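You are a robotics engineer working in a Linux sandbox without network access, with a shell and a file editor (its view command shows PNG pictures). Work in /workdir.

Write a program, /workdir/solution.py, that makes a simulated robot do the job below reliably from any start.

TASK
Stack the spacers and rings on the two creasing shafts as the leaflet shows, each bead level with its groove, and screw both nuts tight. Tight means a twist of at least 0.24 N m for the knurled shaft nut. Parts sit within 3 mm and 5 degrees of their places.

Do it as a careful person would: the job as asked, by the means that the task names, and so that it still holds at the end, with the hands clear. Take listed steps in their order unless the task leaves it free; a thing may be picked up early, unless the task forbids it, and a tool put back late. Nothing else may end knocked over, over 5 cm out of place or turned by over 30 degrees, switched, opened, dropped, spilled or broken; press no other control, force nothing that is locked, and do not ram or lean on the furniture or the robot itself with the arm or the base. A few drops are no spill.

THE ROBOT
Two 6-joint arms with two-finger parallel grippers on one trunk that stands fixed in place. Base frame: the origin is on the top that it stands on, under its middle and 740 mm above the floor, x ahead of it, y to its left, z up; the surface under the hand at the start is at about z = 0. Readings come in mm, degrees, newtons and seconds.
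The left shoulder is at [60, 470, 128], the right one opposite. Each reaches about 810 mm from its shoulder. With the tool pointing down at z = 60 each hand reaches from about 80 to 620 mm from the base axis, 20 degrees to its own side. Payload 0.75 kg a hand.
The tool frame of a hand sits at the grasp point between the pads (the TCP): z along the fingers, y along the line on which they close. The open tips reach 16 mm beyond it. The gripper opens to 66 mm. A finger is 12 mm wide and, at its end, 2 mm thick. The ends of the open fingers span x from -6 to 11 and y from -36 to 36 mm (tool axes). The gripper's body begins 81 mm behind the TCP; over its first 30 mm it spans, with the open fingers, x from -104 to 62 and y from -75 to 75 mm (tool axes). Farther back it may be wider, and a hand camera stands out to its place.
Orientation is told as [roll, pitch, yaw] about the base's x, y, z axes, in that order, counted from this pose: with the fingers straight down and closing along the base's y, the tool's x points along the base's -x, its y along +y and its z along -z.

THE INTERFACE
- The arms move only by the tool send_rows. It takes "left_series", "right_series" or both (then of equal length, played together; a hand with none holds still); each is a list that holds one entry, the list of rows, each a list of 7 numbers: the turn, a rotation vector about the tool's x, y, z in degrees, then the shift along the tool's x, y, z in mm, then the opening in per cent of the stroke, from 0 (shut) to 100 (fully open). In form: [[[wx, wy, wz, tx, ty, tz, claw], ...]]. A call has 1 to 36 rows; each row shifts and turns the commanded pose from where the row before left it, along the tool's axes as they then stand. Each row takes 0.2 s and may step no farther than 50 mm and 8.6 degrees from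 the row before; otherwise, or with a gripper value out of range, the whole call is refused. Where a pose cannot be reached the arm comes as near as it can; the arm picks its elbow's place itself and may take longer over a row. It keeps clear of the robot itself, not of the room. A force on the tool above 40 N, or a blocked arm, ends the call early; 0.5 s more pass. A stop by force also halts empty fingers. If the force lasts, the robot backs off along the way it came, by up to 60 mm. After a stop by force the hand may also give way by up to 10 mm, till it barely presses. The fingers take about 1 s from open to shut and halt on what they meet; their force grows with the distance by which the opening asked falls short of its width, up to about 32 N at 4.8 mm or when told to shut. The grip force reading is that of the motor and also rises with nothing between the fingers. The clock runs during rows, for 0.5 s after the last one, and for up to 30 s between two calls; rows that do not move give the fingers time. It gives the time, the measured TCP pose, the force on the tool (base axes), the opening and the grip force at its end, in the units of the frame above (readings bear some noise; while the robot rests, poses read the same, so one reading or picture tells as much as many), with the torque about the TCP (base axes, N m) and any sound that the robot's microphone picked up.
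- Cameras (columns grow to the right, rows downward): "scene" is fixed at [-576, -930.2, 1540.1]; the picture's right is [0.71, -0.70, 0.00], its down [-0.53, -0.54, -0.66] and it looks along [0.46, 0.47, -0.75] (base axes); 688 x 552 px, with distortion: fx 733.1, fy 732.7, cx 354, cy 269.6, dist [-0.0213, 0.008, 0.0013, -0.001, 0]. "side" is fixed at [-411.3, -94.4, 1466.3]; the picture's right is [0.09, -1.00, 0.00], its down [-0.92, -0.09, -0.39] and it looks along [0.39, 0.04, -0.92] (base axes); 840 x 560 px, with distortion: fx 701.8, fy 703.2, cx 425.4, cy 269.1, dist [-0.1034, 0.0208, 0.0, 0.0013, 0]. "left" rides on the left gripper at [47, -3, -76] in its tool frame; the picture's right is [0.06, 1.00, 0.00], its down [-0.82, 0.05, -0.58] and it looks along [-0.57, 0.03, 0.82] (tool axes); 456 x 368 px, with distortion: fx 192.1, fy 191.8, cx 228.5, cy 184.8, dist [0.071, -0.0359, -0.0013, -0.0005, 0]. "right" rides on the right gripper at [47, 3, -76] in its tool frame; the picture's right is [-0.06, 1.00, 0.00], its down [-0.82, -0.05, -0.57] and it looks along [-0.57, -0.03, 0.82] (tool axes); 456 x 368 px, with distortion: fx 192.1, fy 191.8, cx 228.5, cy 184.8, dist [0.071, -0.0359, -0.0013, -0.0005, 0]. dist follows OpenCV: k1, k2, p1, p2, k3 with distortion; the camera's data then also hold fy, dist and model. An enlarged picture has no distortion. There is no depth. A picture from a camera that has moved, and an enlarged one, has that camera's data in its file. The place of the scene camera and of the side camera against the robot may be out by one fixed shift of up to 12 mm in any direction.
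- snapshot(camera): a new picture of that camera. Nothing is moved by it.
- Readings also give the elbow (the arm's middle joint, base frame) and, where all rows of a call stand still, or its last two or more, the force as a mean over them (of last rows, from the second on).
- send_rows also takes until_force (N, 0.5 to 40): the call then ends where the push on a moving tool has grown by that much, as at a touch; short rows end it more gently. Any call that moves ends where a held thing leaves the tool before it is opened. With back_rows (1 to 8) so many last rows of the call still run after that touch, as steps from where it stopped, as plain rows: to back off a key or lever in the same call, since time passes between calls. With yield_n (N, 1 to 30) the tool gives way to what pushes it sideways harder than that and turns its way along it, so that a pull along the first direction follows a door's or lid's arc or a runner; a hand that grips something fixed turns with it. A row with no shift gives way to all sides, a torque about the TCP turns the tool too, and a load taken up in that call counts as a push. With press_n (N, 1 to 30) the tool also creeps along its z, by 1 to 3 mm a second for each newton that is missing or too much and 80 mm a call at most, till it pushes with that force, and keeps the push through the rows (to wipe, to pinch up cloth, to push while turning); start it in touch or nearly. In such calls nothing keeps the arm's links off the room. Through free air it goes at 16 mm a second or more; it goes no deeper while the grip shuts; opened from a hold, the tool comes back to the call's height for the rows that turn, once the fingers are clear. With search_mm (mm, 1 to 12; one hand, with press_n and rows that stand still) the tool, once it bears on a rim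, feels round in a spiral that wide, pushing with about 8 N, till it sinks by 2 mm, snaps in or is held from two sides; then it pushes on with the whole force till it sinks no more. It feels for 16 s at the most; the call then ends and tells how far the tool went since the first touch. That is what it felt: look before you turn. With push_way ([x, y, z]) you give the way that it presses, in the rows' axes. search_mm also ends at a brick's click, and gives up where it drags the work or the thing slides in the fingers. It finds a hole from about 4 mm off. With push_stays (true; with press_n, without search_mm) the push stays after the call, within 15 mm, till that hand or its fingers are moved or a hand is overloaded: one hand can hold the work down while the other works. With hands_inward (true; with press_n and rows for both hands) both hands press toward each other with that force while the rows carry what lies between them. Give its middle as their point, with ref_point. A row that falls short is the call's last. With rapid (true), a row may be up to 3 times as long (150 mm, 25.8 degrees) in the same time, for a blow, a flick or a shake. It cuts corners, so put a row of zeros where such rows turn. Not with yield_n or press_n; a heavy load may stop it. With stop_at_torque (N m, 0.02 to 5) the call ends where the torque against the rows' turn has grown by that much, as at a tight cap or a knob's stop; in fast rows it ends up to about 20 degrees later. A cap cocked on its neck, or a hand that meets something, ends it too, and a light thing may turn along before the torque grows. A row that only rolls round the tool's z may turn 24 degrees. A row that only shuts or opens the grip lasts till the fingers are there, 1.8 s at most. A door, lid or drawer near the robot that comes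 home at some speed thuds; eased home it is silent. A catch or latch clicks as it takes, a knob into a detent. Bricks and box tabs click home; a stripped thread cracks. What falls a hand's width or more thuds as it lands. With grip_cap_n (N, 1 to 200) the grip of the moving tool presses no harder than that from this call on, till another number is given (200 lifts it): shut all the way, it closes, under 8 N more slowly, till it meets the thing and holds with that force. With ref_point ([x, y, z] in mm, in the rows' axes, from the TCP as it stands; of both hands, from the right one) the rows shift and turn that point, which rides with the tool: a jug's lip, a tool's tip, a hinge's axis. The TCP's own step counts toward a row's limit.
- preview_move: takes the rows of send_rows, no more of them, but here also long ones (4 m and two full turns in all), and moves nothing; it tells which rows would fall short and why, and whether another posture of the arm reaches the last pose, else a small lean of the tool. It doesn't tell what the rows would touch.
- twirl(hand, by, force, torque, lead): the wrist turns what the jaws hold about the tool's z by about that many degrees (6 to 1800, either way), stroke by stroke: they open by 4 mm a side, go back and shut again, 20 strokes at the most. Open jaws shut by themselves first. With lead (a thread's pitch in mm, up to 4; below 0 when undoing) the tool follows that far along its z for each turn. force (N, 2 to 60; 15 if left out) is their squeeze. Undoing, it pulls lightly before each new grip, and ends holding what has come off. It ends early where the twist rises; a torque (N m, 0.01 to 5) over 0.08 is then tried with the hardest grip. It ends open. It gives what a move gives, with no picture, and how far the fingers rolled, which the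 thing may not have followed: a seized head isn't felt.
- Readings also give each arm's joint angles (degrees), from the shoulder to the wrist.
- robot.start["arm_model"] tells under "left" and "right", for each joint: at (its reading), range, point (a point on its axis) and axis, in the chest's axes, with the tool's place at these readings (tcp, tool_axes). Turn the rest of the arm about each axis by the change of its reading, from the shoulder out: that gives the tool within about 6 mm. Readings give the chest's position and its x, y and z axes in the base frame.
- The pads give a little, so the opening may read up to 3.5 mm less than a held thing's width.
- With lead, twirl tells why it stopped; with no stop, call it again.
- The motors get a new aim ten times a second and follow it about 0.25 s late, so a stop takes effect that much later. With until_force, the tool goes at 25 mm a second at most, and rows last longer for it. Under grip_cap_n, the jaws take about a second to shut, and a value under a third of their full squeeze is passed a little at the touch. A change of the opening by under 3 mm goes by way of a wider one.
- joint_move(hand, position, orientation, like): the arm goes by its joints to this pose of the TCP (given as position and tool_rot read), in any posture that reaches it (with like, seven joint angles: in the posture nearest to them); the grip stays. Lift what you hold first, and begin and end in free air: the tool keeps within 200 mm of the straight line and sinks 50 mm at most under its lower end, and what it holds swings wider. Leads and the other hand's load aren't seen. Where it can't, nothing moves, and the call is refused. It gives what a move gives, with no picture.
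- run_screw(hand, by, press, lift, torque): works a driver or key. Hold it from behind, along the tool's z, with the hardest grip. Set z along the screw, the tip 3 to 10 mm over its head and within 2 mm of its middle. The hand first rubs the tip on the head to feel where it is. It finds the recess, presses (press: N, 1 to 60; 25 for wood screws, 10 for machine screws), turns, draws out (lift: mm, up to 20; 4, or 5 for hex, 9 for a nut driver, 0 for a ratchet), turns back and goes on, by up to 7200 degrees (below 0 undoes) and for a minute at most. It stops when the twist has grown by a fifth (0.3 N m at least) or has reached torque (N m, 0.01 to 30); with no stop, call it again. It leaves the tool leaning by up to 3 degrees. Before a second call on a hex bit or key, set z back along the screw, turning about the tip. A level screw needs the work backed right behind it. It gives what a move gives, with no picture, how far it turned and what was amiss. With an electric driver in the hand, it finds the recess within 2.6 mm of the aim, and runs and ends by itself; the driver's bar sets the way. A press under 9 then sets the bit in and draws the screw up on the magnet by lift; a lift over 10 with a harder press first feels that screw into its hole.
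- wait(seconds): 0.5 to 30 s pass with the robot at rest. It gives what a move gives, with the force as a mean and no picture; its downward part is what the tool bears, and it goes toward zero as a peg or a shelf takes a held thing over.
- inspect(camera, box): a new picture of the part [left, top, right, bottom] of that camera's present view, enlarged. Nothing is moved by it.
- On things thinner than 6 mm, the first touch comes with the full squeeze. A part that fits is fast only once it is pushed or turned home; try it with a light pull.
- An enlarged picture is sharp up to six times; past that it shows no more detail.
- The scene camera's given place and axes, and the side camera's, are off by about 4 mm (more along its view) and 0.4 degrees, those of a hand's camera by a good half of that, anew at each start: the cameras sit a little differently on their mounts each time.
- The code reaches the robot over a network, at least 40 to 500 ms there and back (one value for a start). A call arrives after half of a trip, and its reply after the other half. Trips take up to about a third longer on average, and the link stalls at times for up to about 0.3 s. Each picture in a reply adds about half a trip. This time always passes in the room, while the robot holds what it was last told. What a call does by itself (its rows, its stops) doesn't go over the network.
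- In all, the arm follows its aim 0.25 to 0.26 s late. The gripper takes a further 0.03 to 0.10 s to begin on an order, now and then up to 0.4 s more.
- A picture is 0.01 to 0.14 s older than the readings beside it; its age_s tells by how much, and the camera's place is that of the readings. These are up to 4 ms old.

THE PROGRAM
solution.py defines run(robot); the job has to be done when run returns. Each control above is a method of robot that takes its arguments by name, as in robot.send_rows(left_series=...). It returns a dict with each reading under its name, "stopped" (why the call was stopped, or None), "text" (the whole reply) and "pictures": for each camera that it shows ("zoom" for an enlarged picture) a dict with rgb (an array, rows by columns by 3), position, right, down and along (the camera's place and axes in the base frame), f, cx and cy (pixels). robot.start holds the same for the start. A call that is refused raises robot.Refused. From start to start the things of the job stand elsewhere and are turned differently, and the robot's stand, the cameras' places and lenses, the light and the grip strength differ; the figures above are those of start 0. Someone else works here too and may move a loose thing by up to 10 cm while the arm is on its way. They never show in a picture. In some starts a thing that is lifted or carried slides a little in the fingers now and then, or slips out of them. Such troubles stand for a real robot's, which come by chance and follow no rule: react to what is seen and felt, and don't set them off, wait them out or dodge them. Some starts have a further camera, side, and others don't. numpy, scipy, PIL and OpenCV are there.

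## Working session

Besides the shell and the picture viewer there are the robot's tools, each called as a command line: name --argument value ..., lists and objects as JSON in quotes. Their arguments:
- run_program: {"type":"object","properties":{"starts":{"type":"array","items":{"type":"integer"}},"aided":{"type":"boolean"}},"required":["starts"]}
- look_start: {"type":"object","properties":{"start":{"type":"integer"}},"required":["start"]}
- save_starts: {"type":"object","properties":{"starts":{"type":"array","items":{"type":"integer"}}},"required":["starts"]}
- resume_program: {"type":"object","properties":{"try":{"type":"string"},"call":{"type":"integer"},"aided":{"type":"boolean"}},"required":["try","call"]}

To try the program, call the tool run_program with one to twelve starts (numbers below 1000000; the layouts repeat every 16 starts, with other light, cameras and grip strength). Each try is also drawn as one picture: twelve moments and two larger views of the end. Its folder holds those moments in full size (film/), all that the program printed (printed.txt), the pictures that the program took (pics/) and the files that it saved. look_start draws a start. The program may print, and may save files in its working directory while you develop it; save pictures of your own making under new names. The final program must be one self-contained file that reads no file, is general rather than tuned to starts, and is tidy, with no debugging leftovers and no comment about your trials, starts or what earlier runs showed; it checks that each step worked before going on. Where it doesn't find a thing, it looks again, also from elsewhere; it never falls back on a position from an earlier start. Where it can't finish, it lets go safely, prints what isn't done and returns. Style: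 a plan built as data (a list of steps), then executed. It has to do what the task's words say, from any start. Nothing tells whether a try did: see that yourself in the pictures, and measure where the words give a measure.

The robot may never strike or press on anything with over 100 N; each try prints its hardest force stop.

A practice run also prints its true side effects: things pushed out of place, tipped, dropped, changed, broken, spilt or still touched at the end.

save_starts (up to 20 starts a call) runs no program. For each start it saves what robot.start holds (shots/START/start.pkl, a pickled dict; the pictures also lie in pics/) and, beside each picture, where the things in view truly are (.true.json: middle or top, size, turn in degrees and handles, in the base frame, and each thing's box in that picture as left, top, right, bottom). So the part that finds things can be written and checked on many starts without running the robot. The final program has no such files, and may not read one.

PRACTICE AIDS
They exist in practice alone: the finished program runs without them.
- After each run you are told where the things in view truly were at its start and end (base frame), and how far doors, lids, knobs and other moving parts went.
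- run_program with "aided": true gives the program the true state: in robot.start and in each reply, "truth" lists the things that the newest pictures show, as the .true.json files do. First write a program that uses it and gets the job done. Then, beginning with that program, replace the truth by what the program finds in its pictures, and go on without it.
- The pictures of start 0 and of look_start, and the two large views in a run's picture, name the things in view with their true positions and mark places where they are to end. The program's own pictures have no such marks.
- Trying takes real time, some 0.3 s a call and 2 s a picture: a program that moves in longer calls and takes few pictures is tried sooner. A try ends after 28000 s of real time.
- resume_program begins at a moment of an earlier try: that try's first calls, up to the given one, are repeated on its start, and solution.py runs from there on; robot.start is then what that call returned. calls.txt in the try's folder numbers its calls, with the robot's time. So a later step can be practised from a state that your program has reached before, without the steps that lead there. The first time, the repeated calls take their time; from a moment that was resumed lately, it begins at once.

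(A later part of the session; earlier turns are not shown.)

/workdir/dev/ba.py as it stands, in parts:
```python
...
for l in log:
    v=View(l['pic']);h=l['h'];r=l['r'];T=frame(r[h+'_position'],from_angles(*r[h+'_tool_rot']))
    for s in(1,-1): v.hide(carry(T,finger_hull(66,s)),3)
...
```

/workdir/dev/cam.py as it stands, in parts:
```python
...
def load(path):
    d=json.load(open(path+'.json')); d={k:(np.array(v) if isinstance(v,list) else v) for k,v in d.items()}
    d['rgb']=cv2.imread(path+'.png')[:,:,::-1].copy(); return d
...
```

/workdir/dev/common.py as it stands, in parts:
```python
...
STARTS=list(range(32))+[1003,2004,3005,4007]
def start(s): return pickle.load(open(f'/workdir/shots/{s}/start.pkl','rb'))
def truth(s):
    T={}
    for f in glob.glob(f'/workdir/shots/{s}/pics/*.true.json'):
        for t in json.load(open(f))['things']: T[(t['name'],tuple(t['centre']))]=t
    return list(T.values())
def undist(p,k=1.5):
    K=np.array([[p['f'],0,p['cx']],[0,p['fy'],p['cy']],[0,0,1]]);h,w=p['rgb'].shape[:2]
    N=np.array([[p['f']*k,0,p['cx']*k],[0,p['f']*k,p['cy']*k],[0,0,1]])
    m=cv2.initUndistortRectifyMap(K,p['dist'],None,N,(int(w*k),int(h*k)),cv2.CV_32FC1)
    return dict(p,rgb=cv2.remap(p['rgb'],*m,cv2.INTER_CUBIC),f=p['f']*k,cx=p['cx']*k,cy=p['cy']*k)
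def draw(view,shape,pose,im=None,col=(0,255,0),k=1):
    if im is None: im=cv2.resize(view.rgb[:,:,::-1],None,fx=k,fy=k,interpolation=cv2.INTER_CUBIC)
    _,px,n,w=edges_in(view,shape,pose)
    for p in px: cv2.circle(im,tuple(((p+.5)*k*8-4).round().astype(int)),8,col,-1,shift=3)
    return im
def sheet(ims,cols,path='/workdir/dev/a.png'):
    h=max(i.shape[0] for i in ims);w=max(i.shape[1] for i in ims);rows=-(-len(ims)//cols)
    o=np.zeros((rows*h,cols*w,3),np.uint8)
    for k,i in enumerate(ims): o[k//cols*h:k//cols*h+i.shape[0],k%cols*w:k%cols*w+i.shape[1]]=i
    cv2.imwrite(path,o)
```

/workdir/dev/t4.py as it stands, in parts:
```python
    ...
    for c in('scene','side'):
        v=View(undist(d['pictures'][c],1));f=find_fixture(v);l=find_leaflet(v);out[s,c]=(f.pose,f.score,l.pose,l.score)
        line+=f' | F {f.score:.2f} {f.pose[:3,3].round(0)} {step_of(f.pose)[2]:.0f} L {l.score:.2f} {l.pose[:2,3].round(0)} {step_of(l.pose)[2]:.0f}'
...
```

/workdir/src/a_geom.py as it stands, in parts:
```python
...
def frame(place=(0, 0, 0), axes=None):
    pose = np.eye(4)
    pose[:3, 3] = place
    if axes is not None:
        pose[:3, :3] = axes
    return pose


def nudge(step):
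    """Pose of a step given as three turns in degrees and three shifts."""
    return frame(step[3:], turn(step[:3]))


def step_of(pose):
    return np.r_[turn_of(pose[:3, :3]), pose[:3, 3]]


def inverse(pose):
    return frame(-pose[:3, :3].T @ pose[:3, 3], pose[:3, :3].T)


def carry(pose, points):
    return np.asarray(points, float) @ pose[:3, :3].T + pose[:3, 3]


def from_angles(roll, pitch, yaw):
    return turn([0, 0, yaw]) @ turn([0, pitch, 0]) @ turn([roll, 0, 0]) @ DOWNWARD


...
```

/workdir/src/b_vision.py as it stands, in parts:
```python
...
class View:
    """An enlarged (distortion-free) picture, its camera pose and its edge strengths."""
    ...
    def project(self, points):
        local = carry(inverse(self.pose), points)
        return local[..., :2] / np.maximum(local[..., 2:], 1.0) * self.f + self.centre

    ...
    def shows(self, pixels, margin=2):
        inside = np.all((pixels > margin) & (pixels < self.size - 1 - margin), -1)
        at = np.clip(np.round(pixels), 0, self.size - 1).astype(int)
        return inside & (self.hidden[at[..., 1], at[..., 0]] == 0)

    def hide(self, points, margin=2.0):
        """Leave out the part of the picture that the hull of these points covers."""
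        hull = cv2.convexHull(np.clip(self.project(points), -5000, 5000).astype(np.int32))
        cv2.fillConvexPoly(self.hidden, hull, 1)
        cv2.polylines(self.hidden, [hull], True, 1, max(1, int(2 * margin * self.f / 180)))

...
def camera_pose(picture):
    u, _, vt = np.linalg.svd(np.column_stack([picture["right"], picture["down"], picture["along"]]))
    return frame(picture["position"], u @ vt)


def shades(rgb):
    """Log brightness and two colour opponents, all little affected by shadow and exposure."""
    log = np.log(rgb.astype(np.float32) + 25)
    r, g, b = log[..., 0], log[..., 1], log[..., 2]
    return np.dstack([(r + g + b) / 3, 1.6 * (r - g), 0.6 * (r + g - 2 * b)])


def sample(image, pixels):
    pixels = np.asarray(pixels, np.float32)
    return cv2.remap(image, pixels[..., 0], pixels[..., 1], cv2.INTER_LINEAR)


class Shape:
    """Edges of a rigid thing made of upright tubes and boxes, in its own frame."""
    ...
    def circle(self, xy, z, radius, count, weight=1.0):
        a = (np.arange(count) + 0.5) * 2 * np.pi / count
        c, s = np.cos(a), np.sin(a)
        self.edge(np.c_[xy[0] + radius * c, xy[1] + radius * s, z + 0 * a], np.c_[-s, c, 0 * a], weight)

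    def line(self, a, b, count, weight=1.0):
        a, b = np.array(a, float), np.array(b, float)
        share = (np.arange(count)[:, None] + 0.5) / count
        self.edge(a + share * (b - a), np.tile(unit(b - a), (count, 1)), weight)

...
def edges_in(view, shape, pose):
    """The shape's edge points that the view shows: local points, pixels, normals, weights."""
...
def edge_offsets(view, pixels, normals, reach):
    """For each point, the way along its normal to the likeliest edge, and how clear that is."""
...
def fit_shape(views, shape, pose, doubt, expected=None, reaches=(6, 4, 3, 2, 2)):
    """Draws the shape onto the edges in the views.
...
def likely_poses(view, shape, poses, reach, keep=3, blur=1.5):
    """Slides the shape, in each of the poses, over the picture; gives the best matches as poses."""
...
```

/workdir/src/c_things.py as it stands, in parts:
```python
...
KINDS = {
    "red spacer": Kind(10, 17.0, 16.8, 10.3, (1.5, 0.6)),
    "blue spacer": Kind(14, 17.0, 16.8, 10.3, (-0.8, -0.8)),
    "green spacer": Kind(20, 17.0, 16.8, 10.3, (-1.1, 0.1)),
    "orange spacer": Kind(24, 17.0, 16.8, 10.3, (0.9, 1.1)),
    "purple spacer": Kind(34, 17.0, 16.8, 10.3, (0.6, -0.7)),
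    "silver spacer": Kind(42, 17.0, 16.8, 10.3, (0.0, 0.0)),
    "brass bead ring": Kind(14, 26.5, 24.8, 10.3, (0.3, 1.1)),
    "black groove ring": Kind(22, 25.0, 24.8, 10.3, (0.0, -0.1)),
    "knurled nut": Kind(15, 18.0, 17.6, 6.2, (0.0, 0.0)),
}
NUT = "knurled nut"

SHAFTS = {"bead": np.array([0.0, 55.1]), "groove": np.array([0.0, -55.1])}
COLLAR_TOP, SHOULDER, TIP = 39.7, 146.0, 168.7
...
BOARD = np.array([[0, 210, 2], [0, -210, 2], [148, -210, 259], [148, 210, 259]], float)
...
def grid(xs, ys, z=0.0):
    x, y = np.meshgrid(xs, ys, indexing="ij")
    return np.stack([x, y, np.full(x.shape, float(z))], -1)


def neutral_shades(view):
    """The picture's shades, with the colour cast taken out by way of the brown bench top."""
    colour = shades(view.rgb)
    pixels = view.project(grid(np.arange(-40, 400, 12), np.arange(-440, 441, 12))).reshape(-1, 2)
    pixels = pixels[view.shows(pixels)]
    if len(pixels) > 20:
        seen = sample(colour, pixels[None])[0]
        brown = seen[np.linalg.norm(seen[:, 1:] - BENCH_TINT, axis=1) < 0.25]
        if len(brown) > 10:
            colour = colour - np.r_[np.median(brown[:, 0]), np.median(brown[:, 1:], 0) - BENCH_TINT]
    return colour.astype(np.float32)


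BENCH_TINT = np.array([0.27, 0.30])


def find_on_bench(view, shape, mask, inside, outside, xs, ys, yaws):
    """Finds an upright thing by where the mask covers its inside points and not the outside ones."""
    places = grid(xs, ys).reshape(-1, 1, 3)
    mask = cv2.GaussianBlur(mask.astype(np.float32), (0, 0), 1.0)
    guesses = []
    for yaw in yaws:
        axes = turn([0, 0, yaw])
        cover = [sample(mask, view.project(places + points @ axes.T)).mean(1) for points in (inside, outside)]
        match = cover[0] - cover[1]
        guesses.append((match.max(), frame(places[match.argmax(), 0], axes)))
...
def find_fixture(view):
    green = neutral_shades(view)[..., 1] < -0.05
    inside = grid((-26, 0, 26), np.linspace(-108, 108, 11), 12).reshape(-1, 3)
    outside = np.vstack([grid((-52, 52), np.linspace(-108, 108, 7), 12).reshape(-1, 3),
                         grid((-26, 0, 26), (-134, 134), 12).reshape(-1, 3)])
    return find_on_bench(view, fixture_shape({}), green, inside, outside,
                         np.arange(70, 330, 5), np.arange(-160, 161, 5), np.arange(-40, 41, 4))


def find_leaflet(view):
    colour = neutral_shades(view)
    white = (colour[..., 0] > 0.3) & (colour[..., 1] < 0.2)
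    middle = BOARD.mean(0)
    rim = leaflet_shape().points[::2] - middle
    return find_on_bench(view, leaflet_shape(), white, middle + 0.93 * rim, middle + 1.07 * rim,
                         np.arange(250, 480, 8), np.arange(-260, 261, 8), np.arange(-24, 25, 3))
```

```bash
cd /workdir
cat > dev/t5.py <<'EOF'
from common import *
G=dict(xa=6,xb=-6,z=16,xc=-15,xd=12,yd=18,t=2.5)
def fingers(G,w=66):
    s=Shape()
    for k in(1,-1):
        A=(G['xa'],k*w/2,G['z']);B=(G['xb'],k*w/2,G['z'])
        s.line(A,B,8);s.line(B,(G['xc'],k*w/2,-40),24)
        s.line((G['xa'],k*(w/2+2.5),G['z']),(G['xd'],k*(w/2+G['yd']),-15),24)
    return s
V=[];M={'left':[],'right':[]}
for s in STARTS:
    d=start(s)
    for h in('left','right'):
        M[h].append(inverse(frame(d[h+'_position'],from_angles(*d[h+'_tool_rot'])))@camera_pose(d['pictures'][h]))
for h in M:
    a=np.array([step_of(inverse(M[h][0])@m) for m in M[h]]);M[h]=M[h][0]@nudge(a.mean(0));print(M[h].round(4),a.std(0))
for s in STARTS:
    d=start(s)
    for h in('left','right'): V.append(View(undist(d['pictures'][h],1),M[h]))
v=V[6]
for p in [(161,137),(163,155),(110,280),(60,155),(294,146),(293,163),(340,280),(400,187)]: pass
P=[np.eye(4) for v in V];keys=list(G)
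for it,reach in enumerate([14,12,10,8,8,6,4,3,3,2,2,2]):
    S=fingers(G);Ss=[fingers({**G,k:G[k]+.01}) for k in keys];H=np.eye(len(keys))*.3;g=np.zeros(len(keys));sc=[]
    for i,v in enumerate(V):
        f=fit_shape([v],S,P[i],[.25]*3+[1.5]*3,np.eye(4),(reach,reach));P[i]=f.pose;sc.append(f.score)
        pts,px,n,w=edges_in(v,S,P[i])
        if len(pts)!=len(S.points): continue
        o,cl=edge_offsets(v,px,n,reach)
        d=lambda PP,X:((v.project(carry(PP,X))-px)*n).sum(1)/.01
        Jp=np.array([d(P[i]@nudge(np.eye(6)[k]*.01),pts) for k in range(6)]).T;Jg=np.array([d(P[i],s.points) for s in Ss]).T
        W=cl/(1+(o/(.4*reach))**2)**2;pr=np.diag(np.array([.25]*3+[1.5]*3)**-2.)
        A=np.linalg.inv(Jp.T@(Jp*W[:,None])+pr);B=Jg.T@(Jp*W[:,None])
        H+=Jg.T@(Jg*W[:,None])-B@A@B.T;g+=Jg.T@(W*o)-B@A@(Jp.T@(W*o)-pr@step_of(P[i]))
    for k,x in zip(keys,np.linalg.solve(H,g)): G[k]+=x
    a=np.array([step_of(p) for p in P])
    if it%3==2: print(np.mean(sc).round(2),{k:round(float(x),2) for k,x in G.items()},a.mean(0),a.std(0))
print(np.sort(sc)[:8],abs(a).max(0))
sheet([draw(V[i],S,P[i],k=2)[200:620] for i in(6,7)],2)
EOF
cd dev; python3 t5.py
```

```text
[[  0.06  -0.82  -0.57  47.13]
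 [  1.     0.05   0.03  -2.78]
 [  0.    -0.57   0.82 -76.67]
 [  0.     0.     0.     1.  ]] [0.06 0.06 0.05 0.62 0.7  0.47]
[[ -0.06  -0.82  -0.57  46.97]
 [  1.    -0.05  -0.03   2.79]
 [  0.    -0.57   0.82 -75.98]
 [  0.     0.     0.     1.  ]] [0.06 0.06 0.06 0.53 0.49 0.31]
0.94 {'xa': 8.45, 'xb': -0.97, 'z': 15.43, 'xc': -10.44, 'xd': 16.58, 'yd': 8.29, 't': 2.5} [ 0.08  0.    0.    0.03 -0.33 -0.04] [0.22 0.12 0.16 1.82 1.48 2.28]
0.94 {'xa': 8.47, 'xb': -0.97, 'z': 15.38, 'xc': -10.42, 'xd': 16.64, 'yd': 8.06, 't': 2.5} [ 0.07  0.01  0.    0.01 -0.32 -0.03] [0.22 0.12 0.15 1.82 1.48 2.2 ]
0.94 {'xa': 8.53, 'xb': -0.92, 'z': 15.24, 'xc': -10.36, 'xd': 16.5, 'yd': 8.56, 't': 2.5} [ 0.06  0.    0.    0.01 -0.29 -0.01] [0.18 0.09 0.12 1.88 1.48 2.04]
0.93 {'xa': 8.53, 'xb': -0.93, 'z': 15.24, 'xc': -10.38, 'xd': 16.29, 'yd': 9.36, 't': 2.5} [ 0.04  0.   -0.01 -0.01 -0.31  0.02] [0.13 0.07 0.12 1.84 1.46 1.86]
[0.64 0.77 0.82 0.82 0.84 0.85 0.86 0.86] [0.35 0.16 0.29 4.48 4.22 4.52]
```

View /workdir/dev/a.png

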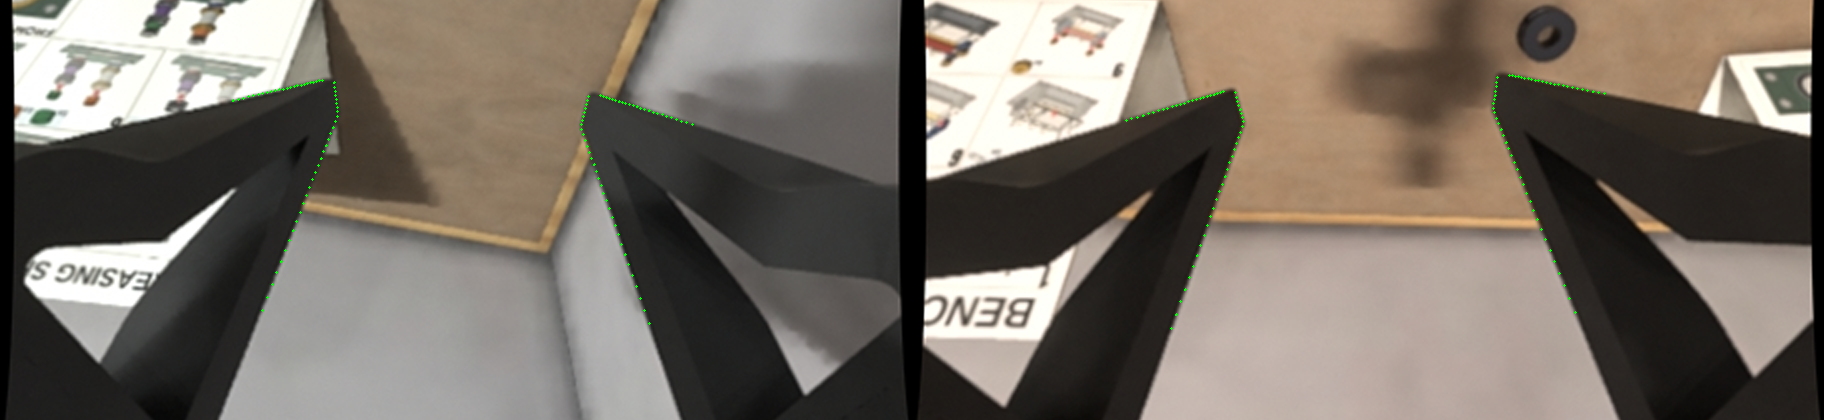

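```bash
cd /workdir
cat > dev/t6.py <<'EOF'
from common import *
fx=pickle.load(open('fx.pkl','rb'));D={}
def add(v,T,tag):
    col=neutral_shades(v);raw=shades(v.rgb)
    for t in T:
        n=t['name'].replace('shaft ','')
        if n not in KINDS: continue
        k=KINDS[n];P=frame(np.r_[t['centre'][:2],0])
        if v.shows(v.project(np.array(t['centre']))[None],12).all():
            fs=[fit_shape([v],k.shape,p,[.3,.3,.1,5,5,2],P,(3,2,2)) for p in likely_poses(v,k.shape,[P],4,keep=2,blur=1.0)]
            if not fs: continue
            f=max(fs,key=lambda f:f.score)
            if f.score<.6: continue
            a=np.linspace(0,6.28,24);r=(k.face+k.bore)/2
            c=sample(col,v.project(carry(f.pose,np.c_[r*np.cos(a),r*np.sin(a),k.height+0*a]))[None])[0]
            D.setdefault(n,[]).append(np.median(c,0))
    px=v.project(grid(np.arange(-40,400,12),np.arange(-440,441,12))).reshape(-1,2);px=px[v.shows(px)]
    D.setdefault('bench',[]).append(np.median(sample(raw,px[None])[0],0))
for s in STARTS:
    d=start(s);F=frame((130,-35,0)) if s%16 in(0,13,14) else frame((180,15,0))
    for c in('scene','side'):
        v=View(undist(d['pictures'][c],1));P,sc=fx[s,c][:2]
        if sc<.5: continue
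        v.pose=F@inverse(P)@v.pose;add(v,truth(s),c)
log,st=pickle.load(open('../runs/005_start3/log.pkl','rb'));G,poses,sc=pickle.load(open('ba5.pkl','rb'))
for l,P,s in list(zip(log,poses,sc))[::2]:
    v=View(l['pic']);v.pose=frame((180,15,0))@inverse(P)@v.pose
    if v.f<200:add(v,st['truth'],'h')
im=np.full((900,900,3),255,np.uint8);cols=dict(red=(0,0,255),blue=(255,0,0),green=(0,160,0),orange=(0,128,255),purple=(200,0,160),silver=(200,200,0),brass=(0,180,200),black=(0,0,0),knurled=(150,150,150),bench=(60,90,130))
for n,a in D.items():
    a=np.array(a);print(n,len(a),np.percentile(a,[2,50,98],axis=0).T.round(2).tolist().__repr__()[:0],*np.percentile(a,[2,50,98],axis=0).T)
    for x in a: cv2.circle(im,(int(400+x[1]*220),int(500-x[2]*220)),2,cols[n.split()[0]],-1)
cv2.line(im,(400,0),(400,900),(0,0,0));cv2.line(im,(0,500),(900,500),(0,0,0));cv2.imwrite('a.png',im[100:800])
EOF
cd dev; python3 t6.py
```

```text
blue spacer 79  [-0.28  0.09  0.45] [-0.45 -0.33 -0.24] [-0.62 -0.5  -0.25]
brass bead ring 142  [-0.38 -0.18  0.53] [0.1  0.37 0.41] [0.18 0.89 0.94]
silver spacer 77  [0.04 0.34 0.66] [0.05 0.07 0.12] [0.02 0.04 0.1 ]
red spacer 66  [-0.9  -0.42 -0.01] [1.04 1.23 1.44] [0.47 0.54 0.66]
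black groove ring 168  [-0.84 -0.59  0.01] [0.02 0.04 0.09] [-0.07 -0.05  0.01]
green spacer 84  [-0.37 -0.06  0.4 ] [-0.84 -0.63 -0.44] [0.1  0.14 0.21]
knurled nut 147  [0.01 0.4  0.75] [0.03 0.06 0.12] [-0.02  0.03  0.1 ]
bench 100  [4.67 4.93 5.07] [0.12 0.21 0.28] [0.17 0.27 0.33]
orange spacer 87  [-0.35 -0.08  0.18] [0.56 0.69 0.8 ] [0.73 0.85 1.05]
purple spacer 79  [-0.33  0.08  0.49] [0.41 0.45 0.49] [-0.42 -0.35 -0.2 ]
```

View /workdir/dev/a.png

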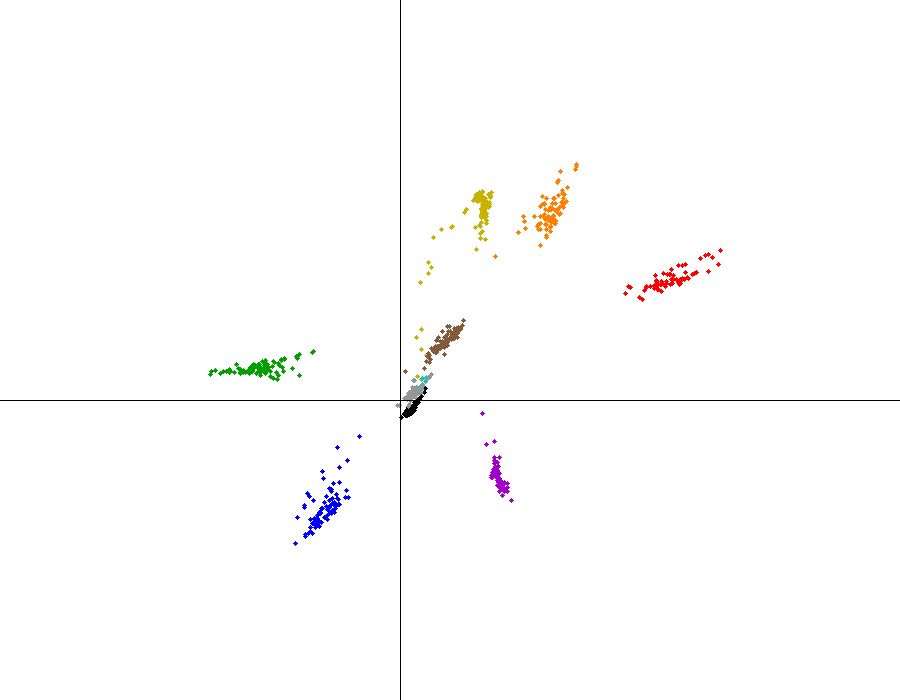

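```bash
cd /workdir; python3 - <<'EOF'
s=open('src/c_things.py').read()
for a,b in [("(1.5, 0.6)","(1.17, 0.51)"),("(-0.8, -0.8)","(-0.39, -0.53)"),("(-1.1, 0.1)","(-0.69, 0.11)"),("(0.9, 1.1)","(0.63, 0.82)"),("(0.6, -0.7)","(0.39, -0.38)"),("(0.3, 1.1)","(0.31, 0.86)"),("(0.0, -0.1)","(-0.02, -0.07)")]:
    assert a in s; s=s.replace(a,b)
s=s.replace('''

BENCH_TINT = np.array([0.27, 0.30])
''','')
s=s.replace('''NUT = "knurled nut"
''','''NUT = "knurled nut"
BENCH_TINT = np.array([0.21, 0.27])
''')
s=s.replace("[..., 1] < -0.05","[..., 1] < -0.1").replace("(colour[..., 1] < 0.2)","(colour[..., 1] < 0.15)")
s=s.replace('''    return colour.astype(np.float32)
''','''    return colour.astype(np.float32)


def likeness(kind, colour, rgb):
    """How well each pixel's colour fits the kind, from 0 to 1. Glare washes a colour out."""
    tint = colour[..., 1:]
    size = np.linalg.norm(kind.tint)
    glare = np.clip((rgb.max(-1) - 225.0) / 25, 0, 1)
    share = np.clip(tint @ kind.tint / max(size, 0.2) ** 2, 0.55 * (1 - glare), 1.5)
    miss = np.linalg.norm(tint - share[..., None] * kind.tint, axis=-1) / (0.13 + 0.07 * size + 0.1 * glare)
    fits = np.exp(-0.5 * miss ** 4)
    if kind is KINDS["black groove ring"]:
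        fits *= 1 - glare
    return fits.astype(np.float32)
''')
s+='''def face_likeness(view, kind, pose, fits):
    """Mean colour likeness over the part's top face."""
    face = Shape()
    for share in (0.3, 0.7):
        face.circle((0, 0), kind.height, kind.bore + share * (kind.face - kind.bore), 24)
    pixels = view.project(carry(pose, face.points))
    pixels = pixels[view.shows(pixels)]
    return float(sample(fits, pixels[None]).mean()) if len(pixels) >= 28 else 0.0


class Part:
    def __init__(self, name, pose, score):
        self.name, self.kind, self.pose, self.score = name, KINDS[name], pose, score

    @property
    def place(self):
        return self.pose[:3, 3]


def find_parts(view, middle, half, doubt=(0.4, 0.4, 0.1, 9, 9, 2)):
    """The parts that lie flat on the bench within half of middle, the surest first."""
    colour, cell = neutral_shades(view), 1.5
    xs, ys = (np.arange(m - h - 30, m + h + 30, cell) for m, h in zip(middle, half))
    spread = np.hypot(*np.mgrid[-24:25, -24:25]) * cell
    found = []
    for name, kind in KINDS.items():
        fits = likeness(kind, colour, view.rgb) * (view.hidden == 0)
        face = (spread > kind.bore) & (spread < kind.face)
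        around = (spread > kind.radius + 2) & (spread < kind.radius + 9)
        kernel = (face / face.sum() - 0.7 * around / around.sum()).astype(np.float32)
        match = sum(share * cv2.filter2D(sample(fits, view.project(grid(xs, ys, z))), -1, kernel)
                    for z, share in ((kind.height, 0.6), (0, 0.4)))
        peaks = np.argwhere((match == ndimage.maximum_filter(match, 21)) & (match > 0.28))
        for i, j in sorted(peaks, key=lambda peak: -match[tuple(peak)])[:6]:
            guess = frame((xs[i], ys[j], 0))
            per_mm = view.f / np.linalg.norm(guess[:3, 3] - view.place)
            reaches = np.clip(np.array([3, 2, 1.2, 1.2]) * per_mm, 1.5, 6)
            tries = [fit_shape([view], kind.shape, pose, doubt, guess, reaches)
                     for pose in likely_poses(view, kind.shape, [guess], 7 * per_mm + 2, 2, 1.0 + (per_mm > 1.2))]
            for fit in tries:
                found.append(Part(name, fit.pose, fit.score * face_likeness(view, kind, fit.pose, fits)))
    parts = []
    for part in sorted(found, key=lambda part: -part.score):
        top = view.project(part.place + part.kind.height * UP)
        width = 22 * view.f / np.linalg.norm(part.place - view.place)
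        if part.score > 0.35 and all(np.linalg.norm(top - view.project(other.place + other.kind.height * UP)) > width
                                     for other in parts):
            parts.append(part)
    return parts


'''
open('src/c_things.py','w').write(s)
EOF
cat > dev/t7.py <<'EOF'
from common import *
import time
fx=pickle.load(open('fx.pkl','rb'));good=[];bad=[];miss=0;t0=time.time()
def test(v,T,F,L,tag):
    global miss
    v.hide(carry(L,BOARD),0)
    t=[(x['name'].replace('shaft ',''),np.array(x['centre'][:2])) for x in T if x['name'].replace('shaft ','') in KINDS]
    P=find_parts(v,(170,0),(260,460));got=set()
    for p in P:
        m=[i for i,(n,c) in enumerate(t) if n==p.name and np.linalg.norm(c-p.place[:2])<15]
        if m: good.append((p.score,np.linalg.norm(t[m[0]][1]-p.place[:2])));got.add(m[0])
        else:
            n,c=min(t,key=lambda x:np.linalg.norm(x[1]-p.place[:2]))
            if np.any(abs(carry(inverse(F),p.place)[:2])>(45,125)): bad.append((tag,p.name,round(p.score,2),p.place.round(0),n,round(np.linalg.norm(c-p.place[:2]))))
    return got,t
for s in STARTS[:20]:
    d=start(s);F=frame((130,-35,0)) if s%16 in(0,13,14) else frame((180,15,0));G=set();n=[]
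    for c in('scene','side'):
        v=View(undist(d['pictures'][c],1.3));P,sc,L,_=fx[s,c]
        if sc<.5: continue
        C=F@inverse(P);v.pose=C@v.pose;g,t=test(v,truth(s),F,C@L,(s,c));G|=g;n.append(len(g))
    print(s,n,[t[i] for i in range(len(t)) if i not in G])
print(np.percentile(good,[2,10,50,90,98],axis=0).T,time.time()-t0)
for b in bad: print(b)
EOF
cd dev; python3 t7.py
```

```text
0 [10, 12] []
1 [10, 11] [('silver spacer', array([15., 86.]))]
2 [9, 12] []
3 [12, 12] []
4 [9, 11] []
5 [12, 11] []
6 [10, 12] []
7 [9, 12] []
8 [8, 12] []
9 [8, 12] []
10 [10, 12] []
11 [12, 12] []
12 [9, 12] []
13 [9, 12] []
14 [10, 11] [('silver spacer', array([219.,  73.]))]
15 [12, 12] []
16 [11, 12] []
17 [10, 11] []
18 [10, 12] []
19 [11, 12] []
[[0.58 0.73 0.9  0.96 0.97]
 [0.11 0.3  0.8  2.22 6.76]] 120.41739296913147
((4, 'scene'), 'knurled nut', np.float64(0.39), array([ 37., 154.,   0.]), 'silver spacer', 27)
((4, 'side'), 'black groove ring', np.float64(0.35), array([ 3., 28., -0.]), 'silver spacer', 103)
((9, 'scene'), 'black groove ring', np.float64(0.35), array([-100.,    1.,    0.]), 'green spacer', 190)
((13, 'side'), 'black groove ring', np.float64(0.47), array([17., 23.,  0.]), 'knurled nut', 79)
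((14, 'scene'), 'knurled nut', np.float64(0.67), array([235.,  87.,  -0.]), 'silver spacer', 21)
((14, 'side'), 'orange spacer', np.float64(0.88), array([220.,  71.,   0.]), 'silver spacer', 3)
((14, 'side'), 'silver spacer', np.float64(0.36), array([ 146., -433.,   -0.]), 'black groove ring', 139)
((15, 'side'), 'knurled nut', np.float64(0.45), array([458., 185.,  -0.]), 'brass bead ring', 180)
((16, 'scene'), 'black groove ring', np.float64(0.42), array([36., 35.,  0.]), 'orange spacer', 165)
((17, 'side'), 'black groove ring', np.float64(0.46), array([-7., 27.,  0.]), 'silver spacer', 63)
((17, 'side'), 'black groove ring', np.float64(0.39), array([20., 22.,  0.]), 'silver spacer', 64)
((18, 'scene'), 'knurled nut', np.float64(0.81), array([ 79., 340.,  -0.]), 'silver spacer', 26)
```

```bash
cd /workdir; ls; ls src dev runs; wc -l src/*.py solution.py
```

```text
dev
pics
runs
shots
solution.py
src
start0
dev:
a.png
armkin.py
b.png
ba.py
ba5.pkl
calib.py
cam.py
common.py
fit5.pkl
fix.png
fx.pkl
kin.py
leaf.png
m_scene0.png
m_scene1.png
m_scene2.png
m_scene3.png
m_scener.png
m_side0.png
m_side1.png
m_side2.png
m_side3.png
m_sider.png
short.py
t1.py
t2.py
t3.py
t4.py
t5.py
t6.py
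t7.py

runs:
002_start3
004_start3
005_start3

src:
a_geom.py
b_vision.py
c_things.py
   68 src/a_geom.py
  247 src/b_vision.py
  188 src/c_things.py
   43 solution.py
  546 total
```

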